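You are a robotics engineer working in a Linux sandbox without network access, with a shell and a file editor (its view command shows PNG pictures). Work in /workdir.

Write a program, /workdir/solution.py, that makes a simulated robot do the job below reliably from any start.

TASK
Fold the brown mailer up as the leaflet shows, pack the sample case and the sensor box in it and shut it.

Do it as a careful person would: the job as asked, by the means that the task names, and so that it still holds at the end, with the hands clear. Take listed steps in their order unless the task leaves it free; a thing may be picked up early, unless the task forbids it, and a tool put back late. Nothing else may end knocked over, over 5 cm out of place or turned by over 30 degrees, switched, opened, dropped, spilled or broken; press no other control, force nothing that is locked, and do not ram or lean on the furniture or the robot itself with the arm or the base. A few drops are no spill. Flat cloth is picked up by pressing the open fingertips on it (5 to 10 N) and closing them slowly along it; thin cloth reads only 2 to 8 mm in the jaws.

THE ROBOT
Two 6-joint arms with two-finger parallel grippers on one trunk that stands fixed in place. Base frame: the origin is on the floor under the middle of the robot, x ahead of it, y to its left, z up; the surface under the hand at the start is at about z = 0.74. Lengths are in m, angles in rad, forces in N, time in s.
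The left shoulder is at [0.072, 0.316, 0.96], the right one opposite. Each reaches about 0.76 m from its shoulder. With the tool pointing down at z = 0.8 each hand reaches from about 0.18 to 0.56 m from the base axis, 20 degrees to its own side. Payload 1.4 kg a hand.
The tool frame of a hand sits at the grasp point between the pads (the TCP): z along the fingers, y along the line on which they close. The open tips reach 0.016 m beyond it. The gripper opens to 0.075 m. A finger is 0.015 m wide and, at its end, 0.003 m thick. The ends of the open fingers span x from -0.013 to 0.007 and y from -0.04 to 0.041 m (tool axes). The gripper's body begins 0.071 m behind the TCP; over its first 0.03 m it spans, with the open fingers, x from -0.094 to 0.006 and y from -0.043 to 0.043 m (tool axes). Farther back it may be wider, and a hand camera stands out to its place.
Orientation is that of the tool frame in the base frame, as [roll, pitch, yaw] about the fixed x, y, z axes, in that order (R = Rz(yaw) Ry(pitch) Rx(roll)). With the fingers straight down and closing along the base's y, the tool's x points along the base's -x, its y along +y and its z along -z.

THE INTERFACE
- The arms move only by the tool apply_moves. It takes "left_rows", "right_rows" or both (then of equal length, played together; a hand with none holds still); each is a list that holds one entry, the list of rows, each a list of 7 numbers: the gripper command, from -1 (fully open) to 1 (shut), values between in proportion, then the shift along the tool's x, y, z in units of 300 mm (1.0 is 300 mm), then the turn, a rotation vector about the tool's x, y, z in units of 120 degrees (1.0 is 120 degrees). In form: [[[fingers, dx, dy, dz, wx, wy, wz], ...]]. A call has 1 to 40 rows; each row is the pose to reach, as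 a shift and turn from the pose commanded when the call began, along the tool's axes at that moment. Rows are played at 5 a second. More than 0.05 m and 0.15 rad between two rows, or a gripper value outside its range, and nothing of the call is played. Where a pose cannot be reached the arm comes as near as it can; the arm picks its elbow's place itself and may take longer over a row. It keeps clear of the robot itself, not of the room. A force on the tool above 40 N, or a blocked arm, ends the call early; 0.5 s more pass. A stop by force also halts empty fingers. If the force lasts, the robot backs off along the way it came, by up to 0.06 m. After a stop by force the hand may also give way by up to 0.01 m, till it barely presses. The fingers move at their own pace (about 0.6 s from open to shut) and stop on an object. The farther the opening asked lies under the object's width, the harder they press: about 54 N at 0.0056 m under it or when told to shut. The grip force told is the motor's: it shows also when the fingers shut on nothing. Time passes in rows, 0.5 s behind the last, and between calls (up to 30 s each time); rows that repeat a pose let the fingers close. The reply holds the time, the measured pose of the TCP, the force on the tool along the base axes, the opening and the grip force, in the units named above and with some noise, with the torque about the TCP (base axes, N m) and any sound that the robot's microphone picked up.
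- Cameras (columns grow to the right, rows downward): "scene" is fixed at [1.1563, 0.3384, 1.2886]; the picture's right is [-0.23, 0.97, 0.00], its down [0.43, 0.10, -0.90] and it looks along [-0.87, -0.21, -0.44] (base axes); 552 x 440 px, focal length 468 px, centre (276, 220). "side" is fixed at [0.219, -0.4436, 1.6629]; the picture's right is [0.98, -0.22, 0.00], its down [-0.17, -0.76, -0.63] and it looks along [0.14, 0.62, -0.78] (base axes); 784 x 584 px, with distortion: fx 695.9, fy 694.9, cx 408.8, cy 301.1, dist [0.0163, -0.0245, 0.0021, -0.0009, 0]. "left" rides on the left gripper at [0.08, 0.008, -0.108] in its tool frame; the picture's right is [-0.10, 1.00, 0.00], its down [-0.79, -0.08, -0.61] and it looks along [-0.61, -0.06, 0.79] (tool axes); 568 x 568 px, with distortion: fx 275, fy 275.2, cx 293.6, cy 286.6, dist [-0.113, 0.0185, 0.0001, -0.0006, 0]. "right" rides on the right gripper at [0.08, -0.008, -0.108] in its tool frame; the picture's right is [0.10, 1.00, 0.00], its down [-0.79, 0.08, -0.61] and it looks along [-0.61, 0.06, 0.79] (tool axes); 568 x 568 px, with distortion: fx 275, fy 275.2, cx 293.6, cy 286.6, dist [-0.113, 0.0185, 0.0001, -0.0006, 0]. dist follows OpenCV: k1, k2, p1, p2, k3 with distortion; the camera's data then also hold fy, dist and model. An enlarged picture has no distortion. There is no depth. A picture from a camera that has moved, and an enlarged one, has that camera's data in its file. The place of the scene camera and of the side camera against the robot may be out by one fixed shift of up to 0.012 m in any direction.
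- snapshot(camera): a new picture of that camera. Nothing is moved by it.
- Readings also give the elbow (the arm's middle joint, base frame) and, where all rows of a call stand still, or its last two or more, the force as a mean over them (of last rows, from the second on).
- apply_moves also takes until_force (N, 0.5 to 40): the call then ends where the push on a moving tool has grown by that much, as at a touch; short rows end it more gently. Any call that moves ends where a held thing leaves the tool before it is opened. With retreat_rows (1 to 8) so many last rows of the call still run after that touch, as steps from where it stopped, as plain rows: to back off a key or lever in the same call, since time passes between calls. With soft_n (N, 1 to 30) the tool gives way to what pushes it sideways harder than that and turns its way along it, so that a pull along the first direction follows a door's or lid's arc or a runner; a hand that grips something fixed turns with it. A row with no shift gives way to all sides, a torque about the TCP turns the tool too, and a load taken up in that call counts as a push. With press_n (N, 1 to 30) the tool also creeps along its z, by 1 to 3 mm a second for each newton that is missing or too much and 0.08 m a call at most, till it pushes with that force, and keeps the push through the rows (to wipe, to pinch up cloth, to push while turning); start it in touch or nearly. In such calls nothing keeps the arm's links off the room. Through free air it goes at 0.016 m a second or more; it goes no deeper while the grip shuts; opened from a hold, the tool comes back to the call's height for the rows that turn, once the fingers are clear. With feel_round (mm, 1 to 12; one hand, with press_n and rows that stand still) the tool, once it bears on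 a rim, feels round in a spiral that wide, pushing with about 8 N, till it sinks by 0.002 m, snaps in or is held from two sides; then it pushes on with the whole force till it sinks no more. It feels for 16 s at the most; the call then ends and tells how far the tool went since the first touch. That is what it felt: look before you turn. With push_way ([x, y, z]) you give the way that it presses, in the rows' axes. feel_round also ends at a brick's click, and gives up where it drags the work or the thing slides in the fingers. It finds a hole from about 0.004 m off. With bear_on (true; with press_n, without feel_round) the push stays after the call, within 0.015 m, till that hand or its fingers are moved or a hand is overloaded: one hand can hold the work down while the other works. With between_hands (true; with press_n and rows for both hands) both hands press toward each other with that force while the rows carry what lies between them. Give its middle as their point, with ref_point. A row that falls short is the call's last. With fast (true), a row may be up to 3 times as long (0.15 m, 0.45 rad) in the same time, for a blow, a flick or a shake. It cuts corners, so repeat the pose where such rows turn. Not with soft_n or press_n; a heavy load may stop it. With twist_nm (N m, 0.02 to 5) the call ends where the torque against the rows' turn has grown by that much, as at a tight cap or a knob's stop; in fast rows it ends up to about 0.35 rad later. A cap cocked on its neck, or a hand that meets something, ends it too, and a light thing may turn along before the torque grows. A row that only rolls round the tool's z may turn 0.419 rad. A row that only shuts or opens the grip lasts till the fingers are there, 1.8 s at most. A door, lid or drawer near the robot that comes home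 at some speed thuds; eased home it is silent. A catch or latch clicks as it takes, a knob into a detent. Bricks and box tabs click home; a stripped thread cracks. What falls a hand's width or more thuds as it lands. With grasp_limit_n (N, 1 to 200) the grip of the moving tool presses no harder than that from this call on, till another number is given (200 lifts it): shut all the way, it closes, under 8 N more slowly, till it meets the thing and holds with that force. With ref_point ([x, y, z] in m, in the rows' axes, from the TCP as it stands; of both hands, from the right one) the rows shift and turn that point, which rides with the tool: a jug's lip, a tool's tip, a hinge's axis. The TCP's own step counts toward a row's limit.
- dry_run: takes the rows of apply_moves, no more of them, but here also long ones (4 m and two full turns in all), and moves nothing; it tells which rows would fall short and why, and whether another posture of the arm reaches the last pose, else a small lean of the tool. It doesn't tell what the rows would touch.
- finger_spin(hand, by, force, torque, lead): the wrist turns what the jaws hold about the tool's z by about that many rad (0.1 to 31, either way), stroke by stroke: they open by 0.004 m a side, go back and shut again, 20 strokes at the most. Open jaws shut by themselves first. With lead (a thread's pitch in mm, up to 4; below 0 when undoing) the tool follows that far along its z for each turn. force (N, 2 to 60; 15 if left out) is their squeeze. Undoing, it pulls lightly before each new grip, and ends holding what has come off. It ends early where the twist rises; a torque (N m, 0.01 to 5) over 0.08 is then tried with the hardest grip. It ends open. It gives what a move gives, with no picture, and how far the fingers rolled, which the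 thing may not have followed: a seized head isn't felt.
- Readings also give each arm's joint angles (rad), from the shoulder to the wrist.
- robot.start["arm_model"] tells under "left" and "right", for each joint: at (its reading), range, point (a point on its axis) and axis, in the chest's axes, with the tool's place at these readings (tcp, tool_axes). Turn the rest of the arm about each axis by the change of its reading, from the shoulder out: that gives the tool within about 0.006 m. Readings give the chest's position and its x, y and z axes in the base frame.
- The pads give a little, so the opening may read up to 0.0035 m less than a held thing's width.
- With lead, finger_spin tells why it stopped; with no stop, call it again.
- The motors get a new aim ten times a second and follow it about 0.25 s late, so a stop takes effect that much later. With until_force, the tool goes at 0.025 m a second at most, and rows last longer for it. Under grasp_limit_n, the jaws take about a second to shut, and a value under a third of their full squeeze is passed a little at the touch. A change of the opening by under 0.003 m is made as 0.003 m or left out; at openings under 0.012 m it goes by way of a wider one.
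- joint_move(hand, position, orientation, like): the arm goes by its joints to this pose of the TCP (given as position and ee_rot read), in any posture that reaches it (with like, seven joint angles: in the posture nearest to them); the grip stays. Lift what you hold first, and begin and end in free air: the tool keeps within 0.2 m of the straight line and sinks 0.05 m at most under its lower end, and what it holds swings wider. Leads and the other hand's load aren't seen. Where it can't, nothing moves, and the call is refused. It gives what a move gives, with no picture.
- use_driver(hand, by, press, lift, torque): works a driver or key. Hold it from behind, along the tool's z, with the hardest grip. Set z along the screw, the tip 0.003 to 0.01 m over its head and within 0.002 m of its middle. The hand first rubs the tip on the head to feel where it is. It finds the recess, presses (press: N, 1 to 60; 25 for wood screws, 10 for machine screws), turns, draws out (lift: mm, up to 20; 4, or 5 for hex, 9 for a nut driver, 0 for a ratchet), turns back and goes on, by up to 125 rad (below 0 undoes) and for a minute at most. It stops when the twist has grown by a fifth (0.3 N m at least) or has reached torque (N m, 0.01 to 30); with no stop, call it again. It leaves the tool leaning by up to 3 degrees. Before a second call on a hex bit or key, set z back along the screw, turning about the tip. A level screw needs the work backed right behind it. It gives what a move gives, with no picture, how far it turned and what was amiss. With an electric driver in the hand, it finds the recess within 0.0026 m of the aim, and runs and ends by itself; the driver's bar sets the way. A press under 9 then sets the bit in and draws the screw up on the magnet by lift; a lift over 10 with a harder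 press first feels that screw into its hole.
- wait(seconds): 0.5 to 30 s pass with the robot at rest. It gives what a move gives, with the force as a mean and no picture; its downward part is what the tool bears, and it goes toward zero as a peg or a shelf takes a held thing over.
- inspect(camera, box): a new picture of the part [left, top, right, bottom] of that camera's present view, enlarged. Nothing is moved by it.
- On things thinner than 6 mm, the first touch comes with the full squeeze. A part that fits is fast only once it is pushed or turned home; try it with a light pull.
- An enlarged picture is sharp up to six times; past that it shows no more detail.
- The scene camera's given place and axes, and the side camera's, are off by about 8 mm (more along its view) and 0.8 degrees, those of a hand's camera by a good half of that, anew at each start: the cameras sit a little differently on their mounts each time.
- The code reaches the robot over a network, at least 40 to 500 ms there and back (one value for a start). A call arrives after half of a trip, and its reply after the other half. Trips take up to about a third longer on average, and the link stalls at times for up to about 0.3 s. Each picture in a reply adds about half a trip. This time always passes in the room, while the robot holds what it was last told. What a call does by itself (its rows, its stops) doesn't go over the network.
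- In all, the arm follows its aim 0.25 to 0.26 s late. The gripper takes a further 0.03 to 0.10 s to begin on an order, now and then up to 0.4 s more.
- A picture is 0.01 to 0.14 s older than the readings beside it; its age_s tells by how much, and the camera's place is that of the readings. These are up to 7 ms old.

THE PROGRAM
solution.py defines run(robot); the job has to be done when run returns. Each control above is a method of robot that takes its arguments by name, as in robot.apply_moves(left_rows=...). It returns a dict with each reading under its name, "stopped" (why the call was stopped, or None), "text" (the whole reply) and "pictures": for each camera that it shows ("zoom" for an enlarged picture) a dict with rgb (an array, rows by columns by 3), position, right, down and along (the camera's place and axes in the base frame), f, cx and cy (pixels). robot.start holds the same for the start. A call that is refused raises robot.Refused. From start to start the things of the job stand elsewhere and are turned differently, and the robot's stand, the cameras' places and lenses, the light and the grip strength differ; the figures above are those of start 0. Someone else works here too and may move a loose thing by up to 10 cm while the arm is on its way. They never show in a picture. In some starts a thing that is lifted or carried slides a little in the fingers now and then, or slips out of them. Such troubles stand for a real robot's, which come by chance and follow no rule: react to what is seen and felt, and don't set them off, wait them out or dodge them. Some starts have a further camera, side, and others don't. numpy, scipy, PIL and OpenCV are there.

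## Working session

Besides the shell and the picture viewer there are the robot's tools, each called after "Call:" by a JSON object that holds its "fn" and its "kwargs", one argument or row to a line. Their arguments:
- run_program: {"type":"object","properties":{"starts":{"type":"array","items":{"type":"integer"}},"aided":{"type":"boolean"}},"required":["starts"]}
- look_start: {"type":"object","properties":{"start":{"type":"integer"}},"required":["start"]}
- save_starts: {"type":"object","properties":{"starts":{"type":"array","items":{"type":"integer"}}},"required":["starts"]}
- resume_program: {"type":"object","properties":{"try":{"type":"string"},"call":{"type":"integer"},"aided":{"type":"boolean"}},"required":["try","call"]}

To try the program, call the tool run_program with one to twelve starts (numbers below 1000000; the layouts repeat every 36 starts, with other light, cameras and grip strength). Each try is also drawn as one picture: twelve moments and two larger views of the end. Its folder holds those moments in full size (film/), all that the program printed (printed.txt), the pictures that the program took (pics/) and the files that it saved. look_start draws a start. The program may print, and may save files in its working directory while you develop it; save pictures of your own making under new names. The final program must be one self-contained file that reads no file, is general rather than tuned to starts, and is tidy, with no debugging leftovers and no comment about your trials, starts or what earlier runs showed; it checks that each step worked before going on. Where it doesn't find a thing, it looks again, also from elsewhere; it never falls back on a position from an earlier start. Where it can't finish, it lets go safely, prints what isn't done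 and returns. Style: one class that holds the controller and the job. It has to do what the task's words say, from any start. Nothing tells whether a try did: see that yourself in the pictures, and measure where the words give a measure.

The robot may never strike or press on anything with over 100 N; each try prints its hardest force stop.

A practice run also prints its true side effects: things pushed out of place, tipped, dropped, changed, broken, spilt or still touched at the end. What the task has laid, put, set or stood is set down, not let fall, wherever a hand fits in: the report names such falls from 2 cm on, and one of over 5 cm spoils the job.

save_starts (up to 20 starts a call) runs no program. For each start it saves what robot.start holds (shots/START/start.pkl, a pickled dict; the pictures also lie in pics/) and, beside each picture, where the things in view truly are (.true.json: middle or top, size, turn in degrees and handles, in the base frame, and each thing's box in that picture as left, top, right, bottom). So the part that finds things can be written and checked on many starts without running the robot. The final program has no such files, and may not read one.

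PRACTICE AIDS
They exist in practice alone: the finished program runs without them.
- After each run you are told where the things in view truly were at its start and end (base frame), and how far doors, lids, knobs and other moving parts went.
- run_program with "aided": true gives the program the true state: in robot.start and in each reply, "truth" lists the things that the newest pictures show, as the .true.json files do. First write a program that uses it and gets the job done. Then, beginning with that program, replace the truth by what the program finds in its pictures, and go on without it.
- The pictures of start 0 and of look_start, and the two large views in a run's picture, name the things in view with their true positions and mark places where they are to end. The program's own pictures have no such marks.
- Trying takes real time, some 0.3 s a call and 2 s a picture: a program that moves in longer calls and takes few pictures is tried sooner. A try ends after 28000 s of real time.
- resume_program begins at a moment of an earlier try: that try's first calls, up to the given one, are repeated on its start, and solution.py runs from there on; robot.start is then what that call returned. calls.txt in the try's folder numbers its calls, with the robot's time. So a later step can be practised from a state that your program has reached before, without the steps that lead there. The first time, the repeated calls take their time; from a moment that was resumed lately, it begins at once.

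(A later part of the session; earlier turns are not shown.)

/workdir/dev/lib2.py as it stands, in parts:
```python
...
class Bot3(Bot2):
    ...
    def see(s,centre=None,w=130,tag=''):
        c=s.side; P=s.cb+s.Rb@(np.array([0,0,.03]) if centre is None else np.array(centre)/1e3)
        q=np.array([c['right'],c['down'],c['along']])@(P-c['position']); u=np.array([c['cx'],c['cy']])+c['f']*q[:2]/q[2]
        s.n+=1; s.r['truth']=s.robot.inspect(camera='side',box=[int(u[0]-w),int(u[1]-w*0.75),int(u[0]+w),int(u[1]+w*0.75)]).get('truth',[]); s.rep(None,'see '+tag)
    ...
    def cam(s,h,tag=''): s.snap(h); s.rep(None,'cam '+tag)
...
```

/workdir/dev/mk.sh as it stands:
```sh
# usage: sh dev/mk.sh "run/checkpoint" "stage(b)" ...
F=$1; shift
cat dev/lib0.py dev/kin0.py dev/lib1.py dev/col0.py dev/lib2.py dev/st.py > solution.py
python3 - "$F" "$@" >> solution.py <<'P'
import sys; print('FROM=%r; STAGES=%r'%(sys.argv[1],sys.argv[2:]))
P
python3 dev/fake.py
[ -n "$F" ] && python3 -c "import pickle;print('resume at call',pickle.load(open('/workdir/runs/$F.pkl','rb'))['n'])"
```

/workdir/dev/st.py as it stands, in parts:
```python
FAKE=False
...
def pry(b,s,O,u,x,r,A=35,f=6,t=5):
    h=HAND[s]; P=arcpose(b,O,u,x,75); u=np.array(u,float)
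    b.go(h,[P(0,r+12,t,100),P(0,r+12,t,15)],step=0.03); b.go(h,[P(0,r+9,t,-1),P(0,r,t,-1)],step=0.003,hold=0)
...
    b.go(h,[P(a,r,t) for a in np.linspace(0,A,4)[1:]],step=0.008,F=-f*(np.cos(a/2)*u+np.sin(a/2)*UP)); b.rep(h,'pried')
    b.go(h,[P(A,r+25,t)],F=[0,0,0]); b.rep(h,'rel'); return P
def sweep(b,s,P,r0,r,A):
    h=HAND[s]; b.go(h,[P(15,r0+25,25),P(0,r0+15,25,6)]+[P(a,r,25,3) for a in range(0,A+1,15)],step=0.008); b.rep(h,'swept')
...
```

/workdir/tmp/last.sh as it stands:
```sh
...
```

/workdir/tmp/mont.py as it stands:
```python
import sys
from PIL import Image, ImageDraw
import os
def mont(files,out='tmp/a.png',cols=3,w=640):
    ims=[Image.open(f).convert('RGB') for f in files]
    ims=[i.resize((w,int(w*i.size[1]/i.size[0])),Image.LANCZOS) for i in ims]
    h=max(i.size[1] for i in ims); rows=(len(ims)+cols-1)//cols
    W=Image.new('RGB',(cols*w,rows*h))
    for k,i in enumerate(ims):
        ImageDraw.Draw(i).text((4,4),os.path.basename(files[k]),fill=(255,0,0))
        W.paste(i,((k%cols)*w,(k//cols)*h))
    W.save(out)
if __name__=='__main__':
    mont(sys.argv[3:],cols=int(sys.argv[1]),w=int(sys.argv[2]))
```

Call:
{"fn": "resume_program", "kwargs": {
  "try": "021_start14",
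  "call": 28,
  "aided": true
}}

```text
start 14: the program crashed; ended at 83 s after 9 calls; force stops 0; side effects: mailer is still touched; mailer right back ear is still touched; picture: runs/022_start14/film.png
truly, at the start (base frame, m): brown mailer middle [0.366, 0.078, 0.741], turned -94.0 degrees; sample case middle [0.484, 0.337, 0.749], turned -36.0 degrees; brown mailer inside top [0.37, 0.078, 0.743], turned -94.0 degrees; sensor box middle [0.458, -0.275, 0.75], turned -55.0 degrees; brown mailer right wall top middle [0.352, -0.098, 0.741], turned to 0.0 degrees (shut 90.0, open 0.0); brown mailer right outer wall middle [0.355, -0.062, 0.741], turned to 0.0 degrees (shut 90.0, open 0.0); brown mailer right inner wall middle [0.349, -0.133, 0.741], turned to 0.0 degrees (shut 90.0, open 0.0); brown mailer right front ear middle [0.258, -0.049, 0.741], turned to -0.0 degrees (shut 90.0, open 0.0); brown mailer right back ear middle [0.453, -0.063, 0.741], turned to 0.0 degrees (shut 90.0, open 0.0); brown mailer front wall middle [0.267, 0.086, 0.741], turned to 0.0 degrees (shut 90.0, open 0.0); brown mailer back wall middle [0.465, 0.071, 0.741], turned to -0.0 degrees (shut 90.0, open 0.0); brown mailer right lid wing middle [0.554, -0.058, 0.741], turned to 0.0 degrees (shut 90.0, open 0.0); brown mailer left inner wall middle [0.382, 0.29, 0.741], turned to 0.0 degrees (shut 90.0, open 0.0); brown mailer lid middle [0.562, 0.063, 0.741], turned to -0.0 degrees (shut 90.0, open 0.0); brown mailer left front ear middle [0.278, 0.22, 0.741], turned to -0.0 degrees (shut 90.0, open 0.0); brown mailer left wall top middle [0.379, 0.255, 0.741], turned to 0.0 degrees (shut 90.0, open 0.0)
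truly, at the end (base frame, m): brown mailer middle [0.333, -0.012, 0.741], turned -119.0 degrees; sample case middle [0.484, 0.337, 0.749], turned -36.0 degrees; brown mailer inside top [0.337, -0.014, 0.743], turned -119.0 degrees; sensor box middle [0.466, -0.292, 0.75], turned -59.0 degrees; brown mailer right back ear middle [0.356, -0.14, 0.781], turned to 98.4 degrees (shut 90.0, open 0.0); brown mailer left outer wall middle [0.402, 0.111, 0.742], turned to 0.0 degrees (shut 90.0, open 0.0); brown mailer left front ear middle [0.314, 0.154, 0.742], turned to 0.0 degrees (shut 90.0, open 0.0); brown mailer front wall middle [0.247, 0.037, 0.742], turned to 0.0 degrees (shut 90.0, open 0.0); brown mailer left wall top middle [0.42, 0.142, 0.742], turned to -0.0 degrees (shut 90.0, open 0.0); brown mailer right outer wall middle [0.264, -0.135, 0.742], turned to 0.0 degrees (shut 90.0, open 0.0); brown mailer back wall middle [0.417, -0.059, 0.755], turned to 24.5 degrees (shut 90.0, open 0.0); brown mailer right lid wing middle [0.436, -0.209, 0.796], turned to 0.0 degrees (shut 90.0, open 0.0); brown mailer right wall top middle [0.246, -0.166, 0.742], turned to 0.1 degrees (shut 90.0, open 0.0); brown mailer left inner wall middle [0.437, 0.173, 0.742], turned to -0.0 degrees (shut 90.0, open 0.0); brown mailer left back ear middle [0.482, 0.059, 0.754], turned to 0.0 degrees (shut 90.0, open 0.0); brown mailer lid middle [0.494, -0.103, 0.795], turned to -0.1 degrees (shut 90.0, open 0.0)
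truly, parts that move: brown mailer right wall top turns from 90 (shut) to 0 (open) degrees: 0 at the start, 0 to 0.1 on the way, 0.1 at the end; brown mailer right outer wall turns from 90 (shut) to 0 (open) degrees: 0 at the start, 0 to 0 on the way, 0 at the end; brown mailer right inner wall turns from 90 (shut) to 0 (open) degrees: 0 at the start, 0 to 0.1 on the way, 0.1 at the end; brown mailer right front ear turns from 90 (shut) to 0 (open) degrees: -0 at the start, -0 to 132 on the way, 67.8 at the end; brown mailer right back ear turns from 90 (shut) to 0 (open) degrees: 0 at the start, 0 to 129.6 on the way, 98.4 at the end; brown mailer front wall turns from 90 (shut) to 0 (open) degrees: 0 at the start, 0 to 0 on the way, 0 at the end; brown mailer back wall turns from 90 (shut) to 0 (open) degrees: -0 at the start, -0 to 24.5 on the way, 24.5 at the end; brown mailer right lid wing turns from 90 (shut) to 0 (open) degrees: 0 at the start, 0 to 0 on the way, 0 at the end
Traceback (most recent call last):
  File "solution.py", line 259, in run
    for st in STAGES: b.say('==',st); eval(st); b.save(''.join(c for c in st.replace('(b','',1) if c.isalnum() or c=='-'))
                                      ~~~~^^^^
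  File "<string>", line 1, in <module>
  File "solution.py", line 344, in crank
    b.go(h,[P(v,g) for v in(a-10,a-5,a)],step=0.005); b.rep(h,f'{a} {b.r[h+"_force"]} {b.r[h+"_moment"]} {b.r[h+"_finger_force"]}')
    ~~~~^^^^^^^^^^^^^^^^^^^^^^^^^^^^^^^^^^^^^^^^^^^^
  File "solution.py", line 240, in go
    return s.mv(**{h:way},F={} if F is None else {h:s.Rb@np.array(F,float)},**k)
           ~~~~^^^^^^^^^^^^^^^^^^^^^^^^^^^^^^^^^^^^^^^^^^^^^^^^^^^^^^^^^^^^^^^^^
  File "solution.py", line 134, in mv
    assert 'out of reach' not in r['text']
           ^^^^^^^^^^^^^^^^^^^^^^^^^^^^^^^
AssertionError
```

```bash
cd /workdir; sh tmp/last.sh 2 600 4
```

```text
runs/022_start14
== crank(b,1,1,l0=-5)
31 pinch 6.8 0.0026 r err [-1  0 -1] gap 3 box [392.   1.] -90.0 rbe=90
32 15 [11.2, 4.1, -1.9] [0.03, 0.13, 0.03] 7.0 r err [ 0  8 -5] gap 3 box [391.   1.] -90.0 bw=7
33 30 [10.1, 3.1, -3.0] [0.07, 0.15, -0.03] 6.7 r err [ 6 10 -6] gap 3 box [385.  -2.] -94.0 rbe=91 bw=12
34 45 [9.6, 0.5, -2.9] [-0.05, 0.16, -0.04] 6.8 r err [12 10 -5] gap 4 box [371.  -8.] -101.0 rbe=93 bw=14
35 60 [8.5, -0.1, -1.7] [-0.01, 0.15, -0.04] 7.1 r err [11 16  2] gap 5 box [352. -12.] -110.0 rbe=95 bw=17
36 75 [4.1, -4.6, 3.3] [0.0, 0.05, -0.02] 5.9 r err [ 2 25 12] gap 6 box [334. -12.] -119.0 rbe=100 bw=23
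   > right hand out of reach, approached as far as the arm can: row 3 (row 3: the arm would meet the robot's body; short by 0.008 m and 0.035 rad)ls: cannot access 'runs/022_start14/pics/*.png': No such file or directory
Traceback (most recent call last):
  File "/workdir/tmp/mont.py", line 14, in <module>
    mont(sys.argv[3:],cols=int(sys.argv[1]),w=int(sys.argv[2]))
    ~~~~^^^^^^^^^^^^^^^^^^^^^^^^^^^^^^^^^^^^^^^^^^^^^^^^^^^^^^^
  File "/workdir/tmp/mont.py", line 7, in mont
    h=max(i.size[1] for i in ims); rows=(len(ims)+cols-1)//cols
ValueError: max() iterable argument is empty
```

View /workdir/tmp/a.png

```text
The path /workdir/tmp/a.png does not exist. Please provide a valid path.
```

```bash
cd /workdir; cat >> dev/st.py <<'E'
def front(b):
    for f,t,A in((7,6,40),(9,8,45),(5,8,45)):
        P=pry(b,1,[80,-66.5,0],[0,-1,0],[1,0,0],63.5,f=f,t=t,A=A); b.cam('right')
        if b.ang.get('fw',0)>5 or FAKE: break
    else: raise Exception
    sweep(b,1,P,63.5,48,135); b.see()
    if FAKE: b.ang['fw']=60
E
sh dev/mk.sh 020_start14/hold-1-4520NAT28-20 "front(b)" "frontear(b,1)" 2>&1 | tail -20
```

```text
== front(b)
== frontear(b,1)

resume at call 12
```

```bash
cd /workdir; cat dev/lib0.py dev/kin0.py dev/lib1.py
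```

```text
import numpy as np, cv2, time, pickle, os
from scipy.spatial.transform import Rotation as Rot
np.set_printoptions(precision=4,suppress=True,linewidth=200)
def unit(v):
    v=np.asarray(v,float); return v/np.linalg.norm(v)
def rv(v): return Rot.from_rotvec(v).as_matrix()
def Rz(a): return rv([0,0,a])
def frame(z,x):
    z=unit(z); x=np.asarray(x,float); x=unit(x-z*(x@z)); return np.column_stack([x,np.cross(z,x),z])
DOWN=frame([0,0,-1],[-1,0,0])
class Bot:
    def __init__(s,robot):
        s.robot=robot; s.r=robot.start
        s.cmd={h:s.read(h) for h in('left','right')}
        s.grip={h:1-2*s.r[h+'_finger_gap']/0.075 for h in('left','right')}
    def read(s,h):
        return np.array(s.r[h+'_position']),Rot.from_euler('xyz',s.r[h+'_ee_rot']).as_matrix()
    def play(s,paths,**kw):
        n=max(len(p) for p in paths.values())
        for i in range(0,n,40):
            args={}
            last={}
            for h,P in paths.items():
                P=(P+[P[-1]]*(n-len(P)))[i:i+40]
                p0,R0=s.cmd[h]
                args[h+'_rows']=[[[float(np.clip(g,-1,1))]+list(map(float,R0.T@(p-p0)/0.3))+list(map(float,Rot.from_matrix(R0.T@R).as_rotvec()/np.radians(120))) for p,R,g in P]]
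                last[h]=P[-1]
            t=time.time()
            s.r=s.robot.apply_moves(**args,**kw)
            s.dt=time.time()-t
            for h,(p,R,g) in last.items(): s.cmd[h]=(p,R); s.grip[h]=g
            if s.r['stopped']: s.cmd.update({h:s.read(h) for h in paths}); break
        return s.r
    def path(s,h,way,step=0.03,turn=0.12,hold=1):
        p,R=s.cmd[h]; g=s.grip[h]; out=[]
        for w in way:
            p1=np.asarray(w[0],float) if w[0] is not None else p; R1=w[1] if len(w)>1 and w[1] is not None else R; g=w[2] if len(w)>2 else g
            d=Rot.from_matrix(R.T@R1).as_rotvec()
            n=max(1,int(np.ceil(max(np.linalg.norm(p1-p)/step,np.linalg.norm(d)/turn))))
            for k in range(1,n+1): out.append((p+(p1-p)*k/n,R@rv(d*k/n),g))
            p,R=p1,R1
        return out+[out[-1]]*hold
    def go(s,step=0.03,turn=0.12,hold=1,kw={},**ways):
        return s.play({h:s.path(h,w,step,turn,hold) for h,w in ways.items()},**kw)
    def show(s,h,tag=''):
        p,R=s.read(h); pc,Rc=s.cmd[h]
        print(tag,h,'t',s.r['clock'],'p',p,'err',((p-pc)*1000).round(1),'rot',np.degrees(Rot.from_matrix(R@Rc.T).as_rotvec()).round(1),'F',s.r[h+'_force'],'gap',s.r[h+'_finger_gap'],'q',s.r[h+'_joint angles'],'dt %.1f'%s.dt)
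SIDE={'left':1.0,'right':-1.0}
CHEST=0.96
QLO=np.array([-2.583,-1.536,0.035,-1.536,0.035,-2.059]); QHI=np.array([3.019,2.059,3.054,1.536,3.107,2.059])
Q0=np.array([0,0,np.pi/2,0,np.pi/2,0])
def chain(h):
    m=SIDE[h]
    P=np.array([[0.06,0,0],[0.08,0,0],[0.08,0,0.264],[0.325,0,0.324],[0.399,0,0.324],[0.399,0,0.324]])+[0,0.3*m,CHEST]
    A=np.array([[0,0,-m],[0,1,0],[0,1,0],[0,1,0],[0,0,m],[-m,0,0]],float)
    return P,A,np.array([0.5653,0.3*m,CHEST+0.28]),np.array([[0,0,1.],[0,1,0],[-1,0,0]])
def fk(h,q,full=False):
    P,A,tcp,T=chain(h); R=np.eye(3); t=np.zeros(3); ps=[];ax=[]
    for i in range(6):
        ps.append(R@P[i]+t); ax.append(R@A[i])
        r=rv(A[i]*(q[i]-Q0[i])); t=t+R@(P[i]-r@P[i]); R=R@r
    if full: return R@tcp+t,R@T,np.array(ps),np.array(ax)
    return R@tcp+t,R@T
def ik(h,p,R):
    m=SIDE[h]; w=np.asarray(p)-0.1663*R[:,2]-0.044*R[:,0]-[0.06,0.3*m,CHEST]
    a=np.arctan2(w[1],w[0]); L=Rz(-a)@R; z=L[:,2]
    side=np.arcsin(np.clip(z[1],-1,1)); pitch=np.arctan2(-z[2],z[0])
    r=np.hypot(w[0],w[1])-0.02-0.074*np.cos(pitch); v=w[2]+0.074*np.sin(pitch)
    l1,l2=0.264,np.hypot(0.245,0.06); d=np.hypot(r,v)
    c=(l1*l1+d*d-l2*l2)/(2*l1*d)
    if abs(c)>1: return None
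    q1=np.arctan2(r,v)-np.arccos(c)
    fore=np.arctan2(-(v-l1*np.cos(q1)),r-l1*np.sin(q1))+np.arctan2(0.06,0.245)
    x=(rv([0,pitch,0])@Rz(side)).T@L[:,0]
    roll=np.arctan2(x[1],-x[2])
    return np.array([-m*a,q1,fore-q1+np.pi/2,pitch-fore,np.pi/2+m*side,-m*roll])
def margin(q): return -9 if q is None else min((q-QLO).min(),(QHI-q).min())
def joints(r,h): return np.delete(np.array(r[h+'_joint angles']),2)
TABLE=0.74
def grav(ps,ax,p,R):
    ms=[(1,(ps[1]+ps[2])/2,1.47),(2,(ps[2]+ps[3])/2,0.98),(3,ps[4],0.46),(4,ps[4],0.35),(5,p-0.10*R[:,2]-0.044*R[:,0],0.6)]
    return np.array([sum(np.cross(c-ps[i],[0,0,-9.81*m])@ax[i] for k,c,m in ms if k>=i) for i in range(6)])
# off6 sag6 back6 basep3 baser3 len4 camp3 camr3
MEAN=np.r_[np.zeros(6),0,0,0,0.006,0.003,0,np.radians([0.18,0.07,0.04,0.07,0.1,0.1]),0,0,0,0,-0.022,0,np.zeros(10)]
SIG=np.r_[0.015,0.02,0.02,0.035,0.03,0.045,1e-5,0.001,0.001,0.003,0.003,1e-5,[0.001]*6,[0.008]*3,[0.006]*3,[0.0026]*4,[0.003]*3,[0.005]*3]
def true_fk(h,x,q,lag,jac=False):
    p,R,ps,ax=fk(h,q,True); g=grav(ps,ax,p,R)
    p,R,ps,ax=fk(h,q+x[:6]+x[6:12]*g+x[12:18]*lag,True)
    L=np.array([unit(ps[2]-ps[1]),unit(ps[3]-ps[2]),unit(ps[4]-ps[3]),ax[1]])
    W=rv(x[21:24]); p2=W@(p+x[24:28]@L-ps[0])+ps[0]+x[18:21]
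    if not jac: return p2,W@R
    J=np.c_[np.cross(ax,p-ps),ax].T
    return p2,W@R,np.c_[J,J*g,J*lag,np.eye(6)[:,:3],np.c_[np.cross(np.eye(3),p-ps[0]),np.eye(3)].T,np.r_[L.T,np.zeros((3,4))]]
FRICTION=np.radians([0.28,1.25,0.85,0.7,0.75,0.68]); KP=np.array([80,80,80,10,10,10.])
class Bot2(Bot):
    def __init__(s,robot,cal):
        Bot.__init__(s,robot); s.cal=cal; s.n=0
        s.q={h:joints(s.r,h) for h in SIDE}; s.dir={h:np.zeros(6) for h in SIDE}; s.F={h:np.zeros(3) for h in SIDE}
        s.des={h:true_fk(h,cal[h],s.q[h],np.zeros(6)) for h in SIDE}; s.log=open('log.txt','w')
    def say(s,*a): print(*a,file=s.log,flush=True)
    def save(s,name):
        pickle.dump({k:v for k,v in s.__dict__.items() if k not in('robot','log')},open(f'{name}.pkl','wb')); s.say('CHECKPOINT',name,s.n)
    def restore(s,path): s.__dict__.update(pickle.load(open(path,'rb')))
    def true(s,h):
        q=joints(s.r,h); return true_fk(h,s.cal[h],q,np.tanh((q-ik(h,*s.cmd[h]))/0.004))
    def solve(s,h,p,R,lag):
        pa,Ra=p.copy(),R
        for i in range(3):
            q=ik(h,pa,Ra); assert q is not None,('unreachable',h,s.n,s.Rb.T@(p-s.cb)); pt,Rt=true_fk(h,s.cal[h],q,lag); pa=pa+p-pt; Ra=R@Rt.T@Ra
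        return ik(h,pa,Ra)
    def mv(s,step=0.02,turn=0.09,hold=1,F={},kw={},**ways):
        paths={}
        for h,way in ways.items():
            keep=s.cmd[h]; s.cmd[h]=s.des[h]; P=s.path(h,way,step,turn,hold); s.cmd[h]=keep; out=[]
            F0=s.F[h]; F1=np.array(F.get(h,F0),float)
            for k,(p,R,g) in enumerate(P):
                q=s.solve(h,p,R,-s.dir[h])
                if margin(q)<0: s.say('LIMIT',h,q)
                s.dir[h]=np.clip(s.dir[h]+(q-s.q[h])/0.004,-1,1); s.q[h]=q
                f=F0+(F1-F0)*min(1,(k+1)/3); pp,RR,ps,ax=fk(h,q,True)
                out.append(fk(h,q+s.dir[h]*FRICTION+np.cross(ax,pp-ps)@f/KP)+(g,))
            s.des[h]=P[-1][:2]; paths[h]=out; s.F[h]=F1
        n=max(len(p) for p in paths.values()); paths={h:[s.cmd[h]+(s.grip[h],)]+P+[P[-1]]*(n-len(P)) for h,P in paths.items()}; fine={h:[] for h in paths}
        for k in range(n):
            D={h:(P[k+1][0]-P[k][0],Rot.from_matrix(P[k][1].T@P[k+1][1]).as_rotvec()) for h,P in paths.items()}
            m=int(max(max(np.linalg.norm(a)/0.048,np.linalg.norm(w)/0.145) for a,w in D.values()))+1
            for h,P in paths.items(): fine[h]+=[(P[k][0]+D[h][0]*j/m,P[k][1]@rv(D[h][1]*j/m),P[k+1][2]) for j in range(1,m+1)]
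        paths=fine; n=max(len(p) for p in paths.values()); s.n+=(n+39)//40
        c=min(apart(*[spheres(h,ik(h,*(paths[h][min(k,len(paths[h])-1)][:2] if h in paths else s.cmd[h])),0.0375*(1-(paths[h][min(k,len(paths[h])-1)][2] if h in paths else s.grip[h]))) for h in SIDE],True) for k in range(n))
        if c[0]<0.01: s.say('CLEARANCE',s.n,c)
        r=s.play(paths,**kw)
        for l in r['text'].split('\n'):
            if not l.startswith(('clock','left_','right_','chest','left joints','right joints')): s.say('   >',l)
        assert 'out of reach' not in r['text']
        return r
    def truth(s):
        T={t['name'].replace('brown mailer ',''):t for t in s.r.get('truth',[])}; m=T.get('brown mailer',{})
        return f"box {m.get('centre')} {m.get('yaw')} tilt {m.get('tilt')} "+' '.join(f"{''.join(w[0] for w in n.split()) if n!='lid' else n}={t['now']:.0f}" for n,t in sorted(T.items()) if 'now' in t and abs(t['now'])>0.5)
    def rep(s,h,tag=''):
        p,R=s.true(h); pd,Rd=s.des[h]
        s.say(s.n,tag,h,'tip',(s.Rb.T@(p+0.016*R[:,2]-s.cb)*1e3).round(1),'err',(s.Rb.T@(p-pd)*1e3).round(1),np.degrees(Rot.from_matrix(R@Rd.T).as_rotvec()).round(1),'F',s.r[h+'_force'],'gap',s.r[h+'_finger_gap'],s.truth())
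    def look(s,centre=None,w=130,cam='side'):
        c=s.side; P=s.cb+s.Rb@(np.zeros(3) if centre is None else np.array(centre)/1e3)
        q=np.array([c['right'],c['down'],c['along']])@(P-c['position']); u=np.array([c['cx'],c['cy']])+c['f']*q[:2]/q[2]
        s.n+=1; r=s.robot.inspect(camera='side',box=[int(u[0]-w),int(u[1]-w*0.75),int(u[0]+w),int(u[1]+w*0.75)]); s.r['truth']=r.get('truth',[])
    def snap(s,h):
        s.n+=1; r=s.robot.snapshot(camera=h); s.r['truth']=r.get('truth',[]); return r['pictures'][h]
    def W(s,at,z,x,g,pt=(0,0,16)):
        R=s.Rb@frame(z,x); return (s.cb+s.Rb@np.array(at,float)/1e3-R@np.array(pt,float)/1e3,R,g)
def setup(robot,res=None):
    b=Bot2(robot,pickle.load(open('/workdir/tmp/cal9.pkl','rb')))
    if res: b.restore(res); return b
    b.side={k:v for k,v in robot.start['pictures']['side'].items() if k!='rgb'}
    b.cb=np.array([0.429,0.132,0.74]); b.Rb=Rz(np.radians(-94.05)); return b
def dry(b,**ways):
    args={}
    for h,way in ways.items():
        p0,R0=b.cmd[h]; args[h+'_rows']=[[[float(g)]+list(map(float,R0.T@(p-p0)/0.3))+list(map(float,Rot.from_matrix(R0.T@R).as_rotvec()/np.radians(120))) for p,R,g in way]]
    b.n+=1; return b.robot.dry_run(**args)
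def tipzoom(b,h,pt,w=50):
    from numpy.linalg import norm
    m=SIDE[h]; q=np.array([[-0.1*m,1,0],[-0.79,-0.08*m,-0.61],[-0.61,-0.06*m,0.79]])@(np.array(pt)/1e3-[0.08,0.008*m,-0.108]); u=np.array([293.6,286.6])+275*q[:2]/q[2]
    b.n+=1; r=b.robot.inspect(camera=h,box=[int(u[0]-w),int(u[1]-w),int(u[0]+w),int(u[1]+w)]); b.r['truth']=r.get('truth',[])
```

```bash
cd /workdir; cat dev/col0.py dev/lib2.py dev/st.py; cat dev/mk.sh tmp/last.sh
```

```text
def line(a,b,n): return list(np.linspace(a,b,n))
# spheres in tool frame (mm): x,y,z,r
BODY=np.array(line([-44,0,-100,29],[-44,0,-180,30],5)+[[x,y,-76,15] for x in(-84,-58,-32,-7) for y in(-30,-10,10,30)]+[[-86,0,-98,16]]+line([0,0,-124,6],[64,0,-124,6],5)+[[84,0,-122,18]])/1e3
FINGER=np.array([[0,1.5,13,3.5],[-4,2,4,5],[-1,4,-10,7],[-18,4,-10,7],[-3,7,-28,9],[-20,7,-28,9],[-37,7,-28,9],[-6,12,-53,13],[-30,12,-53,13],[-55,12,-53,13],[-84,12,-60,13]])/1e3
def spheres(h,q,gap):
    p,R,ps,ax=fk(h,q,True)
    F=FINGER+[0,gap/2,0,0]; T=np.vstack([BODY,F,F*[1,-1,1,1]]); hand=np.c_[p+T[:,:3]@R.T,T[:,3]]
    f=rv(ax[1]*np.arctan2(0.06,0.245))@unit(ps[3]-ps[2]); up=np.cross(f,ax[1]); d=unit(ps[4]-ps[3]); o=np.cross(d,ax[1])
    A=line(np.r_[ps[1],0.04],np.r_[ps[2],0.035],7)+[np.r_[ps[2]+s*0.018*ax[1],0.04] for s in(1,-1)]+[np.r_[ps[2]+0.055*up+0.04*f,0.042]]+line(np.r_[ps[2]+0.06*up+0.08*f,0.03],np.r_[ps[3]-0.04*f,0.03],5)+[np.r_[ps[3]+s*0.008*ax[1],0.037] for s in(1,-1)]+[np.r_[ps[3]+0.02*d+0.05*o,0.03],np.r_[ps[4]+0.055*o,0.034],np.r_[ps[4]+0.08*o,0.034]]
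    return np.vstack([A,hand])
def apart(A,B,arg=False):
    D=np.linalg.norm(A[:,None,:3]-B[None,:,:3],axis=2)-A[:,3:]-B[:,3]
    return (D.min(),)+np.unravel_index(D.argmin(),D.shape) if arg else D.min()
def _panels():
    P={'base':(None,[0,0],[0,1],[(-108.3,-66.5),(108.3,-66.5),(108.3,66.5),(-108.3,66.5)]),
       'fw':('base',[0,-66.5],[0,-1],[(-105,-130),(105,-130),(105,-66.5),(-105,-66.5)]),
       'bw':('base',[0,66.5],[0,1],[(-105,66.5),(105,66.5),(105,131.4),(-105,131.4)]),
       'lid':('bw',[0,131.4],[0,1],[(-97,131.4),(97,131.4),(97,261.3),(-97,261.3)]),
       'flap':('lid',[0,261.3],[0,1],[(-92.3,261.3),(92.3,261.3),(92.3,305),(78,319.5),(-78,319.5),(-92.3,305)])}
    ear=[(105,69),(163,69.5),(167,73.5),(167,112),(141.5,126),(105,127.5)]
    for n,s in(('r',1),('l',-1)):
        m=lambda poly,t=1:[(x*s,y*t) for x,y in poly][::s*t]
        P[n+'fe']=('fw',[105*s,0],[s,0],m(ear,-1)); P[n+'be']=('bw',[105*s,0],[s,0],m(ear))
        P[n+'ow']=('base',[108.3*s,0],[s,0],m([(108.3,-67.3),(173.2,-67.3),(173.2,67.3),(108.3,67.3)]))
        P[n+'wt']=(n+'ow',[173.2*s,0],[s,0],m([(173.2,-63.3),(180,-63.3),(180,63.3),(173.2,63.3)]))
        P[n+'iw']=(n+'wt',[180*s,0],[s,0],m([(180,-63.3),(242,-60.3),(242,60.3),(180,63.3)]))
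        P[n+'lw']=('lid',[97*s,0],[s,0],m([(97,133),(108,135),(117,139.5),(135,160),(152.5,188),(152.5,234.5),(97,253.5)]))
    return P
PANELS=_panels()
def place(name,ang):
    par,o,u,_=PANELS[name]
    if par is None: return np.eye(3),np.zeros(3)
    R,t=place(par,ang); o=np.r_[o,1.5]; r=rv(np.radians(ang.get(name,0))*np.cross(np.r_[u,0],[0,0,1]))
    return R@r,t+R@(o-r@o)
def on(name,ang,p): R,t=place(name,ang); return R@np.array(p,float)+t
def hand_points(gap):
    pts=[]
    for z in list(np.arange(16,-52,-4.))+[-52,-65]:
        x0=np.interp(-z,[-16,28,44,52],[-6,-47,-70,-96]); t=np.interp(-z,[-16,12,52],[2.5,7.5,25])
        for x in np.linspace(x0,6,max(3,int((6-x0)/12)+2)): pts+=[[x,s*(gap/2+d),z] for s in(1,-1) for d in(0,t)]
    pts+=[[x,y,z] for x in np.linspace(-97,5,8) for y in np.linspace(-43,43,7) for z in(-65,-88)]
    pts+=[[-44+28.5*np.cos(a),28.5*np.sin(a),z] for a in np.arange(0,6.28,0.52) for z in np.arange(-95,-200,-15)]
    pts+=[[x,0,-124] for x in range(0,70,10)]+[[84+x,y,-123+z] for x in(-16,16) for y in(-18,18) for z in(-16,16)]
    return np.array(pts)
def gaps(P,ang):
    out={'table':P[:,2].min()}
    for n,(_,_,_,poly) in PANELS.items():
        R,t=place(n,ang); q=(P-t)@R; a=np.array(poly,float); e=np.roll(a,-1,0)-a; nn=np.c_[e[:,1],-e[:,0]]/np.linalg.norm(e,axis=1)[:,None]
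        out[n]=np.maximum((q[:,:2]@nn.T-(a*nn).sum(1)).max(1),abs(q[:,2]-1.5)-1.5).min()
    return out
HAND={1:'right',-1:'left'}; LET={1:'r',-1:'l'}; UP=np.array([0,0,1.])
def lean(x,ox=0,oy=0):
    """tool axes for fingers leaning toward +x by ox and +y by oy degrees"""
    return frame(-np.array([np.tan(np.radians(ox)),np.tan(np.radians(oy)),1]),x)
class Bot3(Bot2):
    def sync(s,r=None):
        for t in (r or s.r).get('truth',[]):
            if t['name']=='brown mailer': s.cb=np.r_[t['centre'][:2],0.74]; s.Rb=Rz(np.radians(t['yaw'])); s.tilt=t['tilt']
            elif 'now' in t:
                n=t['name'].replace('brown mailer ',''); n={'lid':'lid'}.get(n) or ('flap' if 'flap' in n else ''.join(w[0] for w in n.split())); s.ang[n]=t['now']
    def state(s): return f"box {(s.cb[:2]*1e3).round()} {np.degrees(np.arctan2(s.Rb[1,0],s.Rb[0,0])):.1f}"+(f' tilt {s.tilt}' if s.tilt else '')+' '+' '.join(f'{n}={a:.0f}' for n,a in s.ang.items() if abs(a)>0.5 and abs(a-s.told.get(n,0))>1.5 or abs(a-s.told.get(n,0))>3)
    def rep(s,h=None,tag=''):
        s.sync(); txt=''
        if h:
            p,R=s.true(h); pd,Rd=s.des[h]; txt=f"{h[0]} err {(s.Rb.T@(p-pd)*1e3).round().astype(int)} gap {s.r[h+'_finger_gap']*1e3:.0f}"
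        st=s.state(); box,rest=st.split(' ',1)[0],st
        s.say(s.n,tag,txt,st); s.told=dict(s.ang)
    def P(s,at,R,gap,pt=(0,0,16)):
        Rw=s.Rb@R; return (s.cb+s.Rb@np.array(at,float)/1e3-Rw@np.array(pt,float)/1e3,Rw,1-2*gap/75)
    def rel(s,h,d,gap=None):
        p,R=s.des[h]; return (p+s.Rb@np.array(d,float)/1e3,R,s.grip[h] if gap is None else 1-2*gap/75)
    def go(s,h,way,F=None,**k):
        if s.check:
            for w in s.path0(h,way):
                g=gaps(((hand_points(37.5*(1-w[2]))/1e3@w[1].T+w[0])-s.cb)@s.Rb*1e3,s.ang); bad={n:round(d) for n,d in g.items() if d<2 and n not in s.check}
                if bad: s.say('TOUCH',s.n+1,bad); break
        return s.mv(**{h:way},F={} if F is None else {h:s.Rb@np.array(F,float)},**k)
    def path0(s,h,way):
        keep=s.cmd[h]; s.cmd[h]=s.des[h]; P=s.path(h,way,0.008,0.1,0); s.cmd[h]=keep; return P
    def see(s,centre=None,w=130,tag=''):
        c=s.side; P=s.cb+s.Rb@(np.array([0,0,.03]) if centre is None else np.array(centre)/1e3)
        q=np.array([c['right'],c['down'],c['along']])@(P-c['position']); u=np.array([c['cx'],c['cy']])+c['f']*q[:2]/q[2]
        s.n+=1; s.r['truth']=s.robot.inspect(camera='side',box=[int(u[0]-w),int(u[1]-w*0.75),int(u[0]+w),int(u[1]+w*0.75)]).get('truth',[]); s.rep(None,'see '+tag)
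    def scene(s,centre=None,w=70,tag=''):
        c=s.scn; P=s.cb+s.Rb@(np.array([0,0,.03]) if centre is None else np.array(centre)/1e3)
        q=np.array([c['right'],c['down'],c['along']])@(P-c['position']); u=np.array([c['cx'],c['cy']])+c['f']*q[:2]/q[2]
        s.n+=1; s.r['truth']=s.robot.inspect(camera='scene',box=[int(u[0]-w),int(u[1]-w*0.75),int(u[0]+w),int(u[1]+w*0.75)]).get('truth',[]); s.rep(None,'scene '+tag)
    def cam(s,h,tag=''): s.snap(h); s.rep(None,'cam '+tag)
def run(robot):
    b=Bot3(robot,pickle.load(open('/workdir/tmp/calb14.pkl','rb'))); b.check=()
    if FROM: b.restore('/workdir/runs/'+FROM+'.pkl')
    else:
        b.side,b.scn=({k:v for k,v in robot.start['pictures'][c].items() if k!='rgb'} for c in('side','scene'))
        b.cb=np.array([0.366,0.078,0.74]); b.Rb=Rz(np.radians(-94.05)); b.ang={}; b.told={}; b.tilt=0
    if type(robot).__name__=='Fake': robot.fake(b)
    for st in STAGES: b.say('==',st); eval(st); b.save(''.join(c for c in st.replace('(b','',1) if c.isalnum() or c=='-'))
FAKE=False
NAT=[0,-1,0]
def hold(b,s,xy,x=NAT,F=20,ox=0,oy=0,z=120):
    h=HAND[s]; R=lean(x,ox,oy); xy=list(xy)
    b.go(h,[b.P(xy+[z],R,0),b.P(xy+[20],R,0)],F=[0,0,0],step=0.03); b.go(h,[b.P(xy+[4],R,0)],step=0.006,hold=0)
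    b.go(h,[(None,)],F=[0,0,-F],hold=3)
def free(b,s,z=110):
    h=HAND[s]; b.go(h,[(None,)],F=[0,0,0],hold=3); b.go(h,[b.rel(h,[0,0,z])],step=0.03)
def drag(b,X=0.39,Y=0.0):
    R=lean(NAT,0,-18); pts={'left':[-90,0],'right':[90,0]}
    b.mv(**{h:[b.P(p+[120],R,0),b.P(p+[20],R,0)] for h,p in pts.items()},step=0.03)
    b.mv(**{h:[b.P(p+[4],R,0)] for h,p in pts.items()},step=0.006)
    b.mv(**{h:[(None,)] for h in pts},F={h:[0,0,-3] for h in pts},hold=3); b.see()
    for i in range(3):
        D=Rz(-np.pi/2)@b.Rb.T; c=np.array([X,Y,0.74])
        b.mv(**{h:[(c+D@(b.des[h][0]-b.cb),D@b.des[h][1])] for h in pts},step=0.008); b.rep('left'); b.rep('right')
        if FAKE: b.cb=c; b.Rb=Rz(-np.pi/2)
    b.mv(**{h:[b.rel(h,[0,0,100])] for h in pts},F={h:[0,0,0] for h in pts}); b.see()
def arcpose(b,O,u,x,gap):
    O=np.array(O,float); u=np.array(u,float); sy=np.sign(frame(-UP,x)[:,1]@u)
    def P(a,r,t,dz=0,gap=gap):
        a,t=np.radians([a,t]); return b.P(O+r*(np.cos(a)*u+np.sin(a)*UP)+dz*UP,frame(-np.cos(t)*UP-np.sin(t)*u,x),gap,(0,sy*gap/2,16))
    return P
def pry(b,s,O,u,x,r,A=35,f=6,t=5):
    h=HAND[s]; P=arcpose(b,O,u,x,75); u=np.array(u,float)
    b.go(h,[P(0,r+12,t,100),P(0,r+12,t,15)],step=0.03); b.go(h,[P(0,r+9,t,-1),P(0,r,t,-1)],step=0.003,hold=0)
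    b.go(h,[(None,)],F=-f*u-2*UP,hold=3); b.snap(h); a=np.radians(A)
    b.go(h,[P(a,r,t) for a in np.linspace(0,A,4)[1:]],step=0.008,F=-f*(np.cos(a/2)*u+np.sin(a/2)*UP)); b.rep(h,'pried')
    b.go(h,[P(A,r+25,t)],F=[0,0,0]); b.rep(h,'rel'); return P
def sweep(b,s,P,r0,r,A):
    h=HAND[s]; b.go(h,[P(15,r0+25,25),P(0,r0+15,25,6)]+[P(a,r,25,3) for a in range(0,A+1,15)],step=0.008); b.rep(h,'swept')
    b.go(h,[P(a,r,25,3) for a in range(A,59,-15)]+[P(50,r0+15,25),P(55,r0+35,15,10)],step=0.015); b.rep(h,'rel')
def holdl(b): hold(b,-1,[-85,10],ox=-18)
def front(b):
    for f,t in((6,5),(10,5),(14,5),(10,12)):
        P=pry(b,1,[55,-66.5,0],[0,-1,0],[1,0,0],63.5,f=f,t=t); b.cam('right')
        if b.ang.get('fw',0)>5 or FAKE: break
    else: raise Exception
    sweep(b,1,P,63.5,48,135); b.see()
    if FAKE: b.ang['fw']=60
def frontear(b,s):
    h=HAND[s]; n=LET[s]+'fe'; R=lean([s,0,0],25*s,-10)
    def P(a,r=42,up=42,off=3): return b.P(on(n,{'fw':b.ang['fw'],n:a},[s*(105+r),-66.5-up,-off]),R,0)
    b.go(h,[P(-20,50,120,10),P(-20,50,42,10)],step=0.025); b.see([100*s,-60,30],80)
    b.go(h,[P(a) for a in range(0,136,15)],step=0.008); b.rep(h,'swept'); b.see([100*s,-60,30],80)
    b.go(h,[P(a) for a in range(120,44,-15)]+[P(45,50,130,5)],step=0.015); b.rep(h,'rel')
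def backear(b,s):
    P=pry(b,s,[105*s,92,0],[s,0,0],NAT,62); sweep(b,s,P,62,48,135); b.see()
def slow(b,f,t,dz):
    h='right'; u=np.array([0,-1.,0]); r=63.5; P=arcpose(b,[40,-66.5,0],u,[1,0,0],75)
    b.go(h,[P(0,r+12,t,40),P(0,r+12,t,15)],F=[0,0,0],step=0.03); b.go(h,[P(0,r+9,t,dz),P(0,r,t,dz)],step=0.003,hold=0)
    b.go(h,[(None,)],F=-f*u-2*UP,hold=3); R=frame(-UP,[1,0,0]); tipzoom(b,h,(0,37.5*np.sign(R[:,1]@u),16),25)
    for k in range(9):
        b.go(h,[P(0,r,t,dz+1.5*k)],F=-f*u,hold=0); b.sync(); p,R=b.true(h)
        tip=b.Rb.T@(p+R@[0,0.0375*np.sign((b.Rb.T@R)[:,1]@u),0.016]-b.cb)*1e3
        b.say(k,tip.round(1),b.ang.get('fw'),b.r['right_force'],np.degrees(Rot.from_matrix(R@b.des[h][1].T).as_rotvec()).round(1))
        if tip[1]>-122: break
        if k in(3,6): tipzoom(b,h,(0,37.5*np.sign((b.Rb.T@R)[:,1]@u),16),25)
def trial(b,f,t,A,k,x=80,n=3):
    h='right'; u=np.array([0,-1.,0]); r=63.5; P=arcpose(b,[x,-66.5,0],u,[1,0,0],75)
    b.go(h,[P(0,r+12,t,40),P(0,r+12,t,15)],F=[0,0,0],step=0.03); b.go(h,[P(0,r+9,t,-1),P(0,r,t,-1)],step=0.003,hold=0)
    b.go(h,[(None,)],F=-f*u-2*UP,hold=3); b.snap(h); b.rep(h,str(b.r['right_force'])); a=np.radians(A)
    b.go(h,[P(a,r,t-k*a) for a in np.linspace(0,A,n+1)[1:]],step=0.02,turn=0.14,F=-f*(np.cos(a/2)*u+np.sin(a/2)*UP),hold=0); b.rep(h,f'{b.r["right_force"]} pried {b.ang.get("fw")}')
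    b.go(h,[P(A,r+25,t-k*A)],F=[0,0,0]); b.rep(h,f'rel {b.ang.get("fw")}')
    assert b.ang.get('fw',0)<4
def ear(b,s,t):
    P=pry(b,s,[105*s,92*t,0],[s,0,0],NAT,62); sweep(b,s,P,62,48,135)
    if FAKE: b.ang[LET[s]+('be' if t>0 else 'fe')]=60
def crank(b,s,t,A=90,keep=False):
    h=HAND[s]; w='bw' if t>0 else 'fw'; n=LET[s]+w[0]+'e'; a0=b.ang.get(w,0)
    def P(a,gap,up=0): return b.P(on(n,{w:a,n:90},[s*158,t*92,1.5])+[0,0,up],lean(NAT,0,-(10+25*a/90 if t>0 else 10)),gap,(0,0,4))
    b.go(h,[P(a0,75,60),P(a0,75)],step=0.02); b.go(h,[P(a0,0)],hold=4,kw=dict(grasp_limit_n=6)); b.rep(h,'pinch')
    for a in range(30,A+1,30):
        b.go(h,[P(v,0) for v in(a-20,a-10,a)],step=0.005); b.rep(h,f'{a} {b.r[h+"_force"]}')
    b.see(w=170)
    if FAKE: b.ang[w]=45
    if keep: return
    b.go(h,[P(v,0) for v in(80,70,60)],step=0.008); b.go(h,[P(60,60)],hold=3,kw=dict(grasp_limit_n=200)); b.go(h,[P(60,60,70)]); b.see(w=170)
def shift(b,s,xy,*a,**k): free(b,s,40); hold(b,s,xy,*a,z=40,**k)
def crank(b,s,t,A=90,keep=False,l0=0,l1=-42,lim=3,g=0):
    h=HAND[s]; w='bw' if t>0 else 'fw'; n=LET[s]+w[0]+'e'; a0=b.ang.get(w,0)
    def P(a,gap,up=0): return b.P(on(n,{w:a,n:90},[s*160,t*103,1.5])+[0,0,up],lean(NAT,0,l0+(l1-l0)*a/90),gap,(0,0,12))
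    b.go(h,[P(a0,75,40),P(a0,75)],step=0.02); b.go(h,[P(a0,14)],hold=3); b.go(h,[P(a0,g)],hold=6,kw=dict(grasp_limit_n=lim)); b.rep(h,f'pinch {b.r[h+"_finger_force"]} {b.r[h+"_finger_gap"]}')
    for a in range(15,A+1,15):
        b.go(h,[P(v,g) for v in(a-10,a-5,a)],step=0.005); b.rep(h,f'{a} {b.r[h+"_force"]} {b.r[h+"_moment"]} {b.r[h+"_finger_force"]}')
    b.see(w=170)
    if FAKE: b.ang[w]=45
    if keep: return
    b.go(h,[P(v,g) for v in(80,70,60)],step=0.008); b.go(h,[P(60,60)],hold=3,kw=dict(grasp_limit_n=200)); b.go(h,[P(60,60,30)]); b.see(w=170)
def front(b):
    for f,t,A in((7,6,40),(9,8,45),(5,8,45)):
        P=pry(b,1,[80,-66.5,0],[0,-1,0],[1,0,0],63.5,f=f,t=t,A=A); b.cam('right')
        if b.ang.get('fw',0)>5 or FAKE: break
    else: raise Exception
    sweep(b,1,P,63.5,48,135); b.see()
    if FAKE: b.ang['fw']=60
# usage: sh dev/mk.sh "run/checkpoint" "stage(b)" ...
F=$1; shift
cat dev/lib0.py dev/kin0.py dev/lib1.py dev/col0.py dev/lib2.py dev/st.py > solution.py
python3 - "$F" "$@" >> solution.py <<'P'
import sys; print('FROM=%r; STAGES=%r'%(sys.argv[1],sys.argv[2:]))
P
python3 dev/fake.py
[ -n "$F" ] && python3 -c "import pickle;print('resume at call',pickle.load(open('/workdir/runs/$F.pkl','rb'))['n'])"
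rm -f tmp/a.png; R=$(ls -d runs/* | sort | tail -1); echo $R; sed "s/box .* tilt 0//" $R/log.txt; python3 tmp/mont.py ${1:-4} ${2:-480} $(ls $R/pics/*.png | grep -v /000_ | tail -${3:-12})
```

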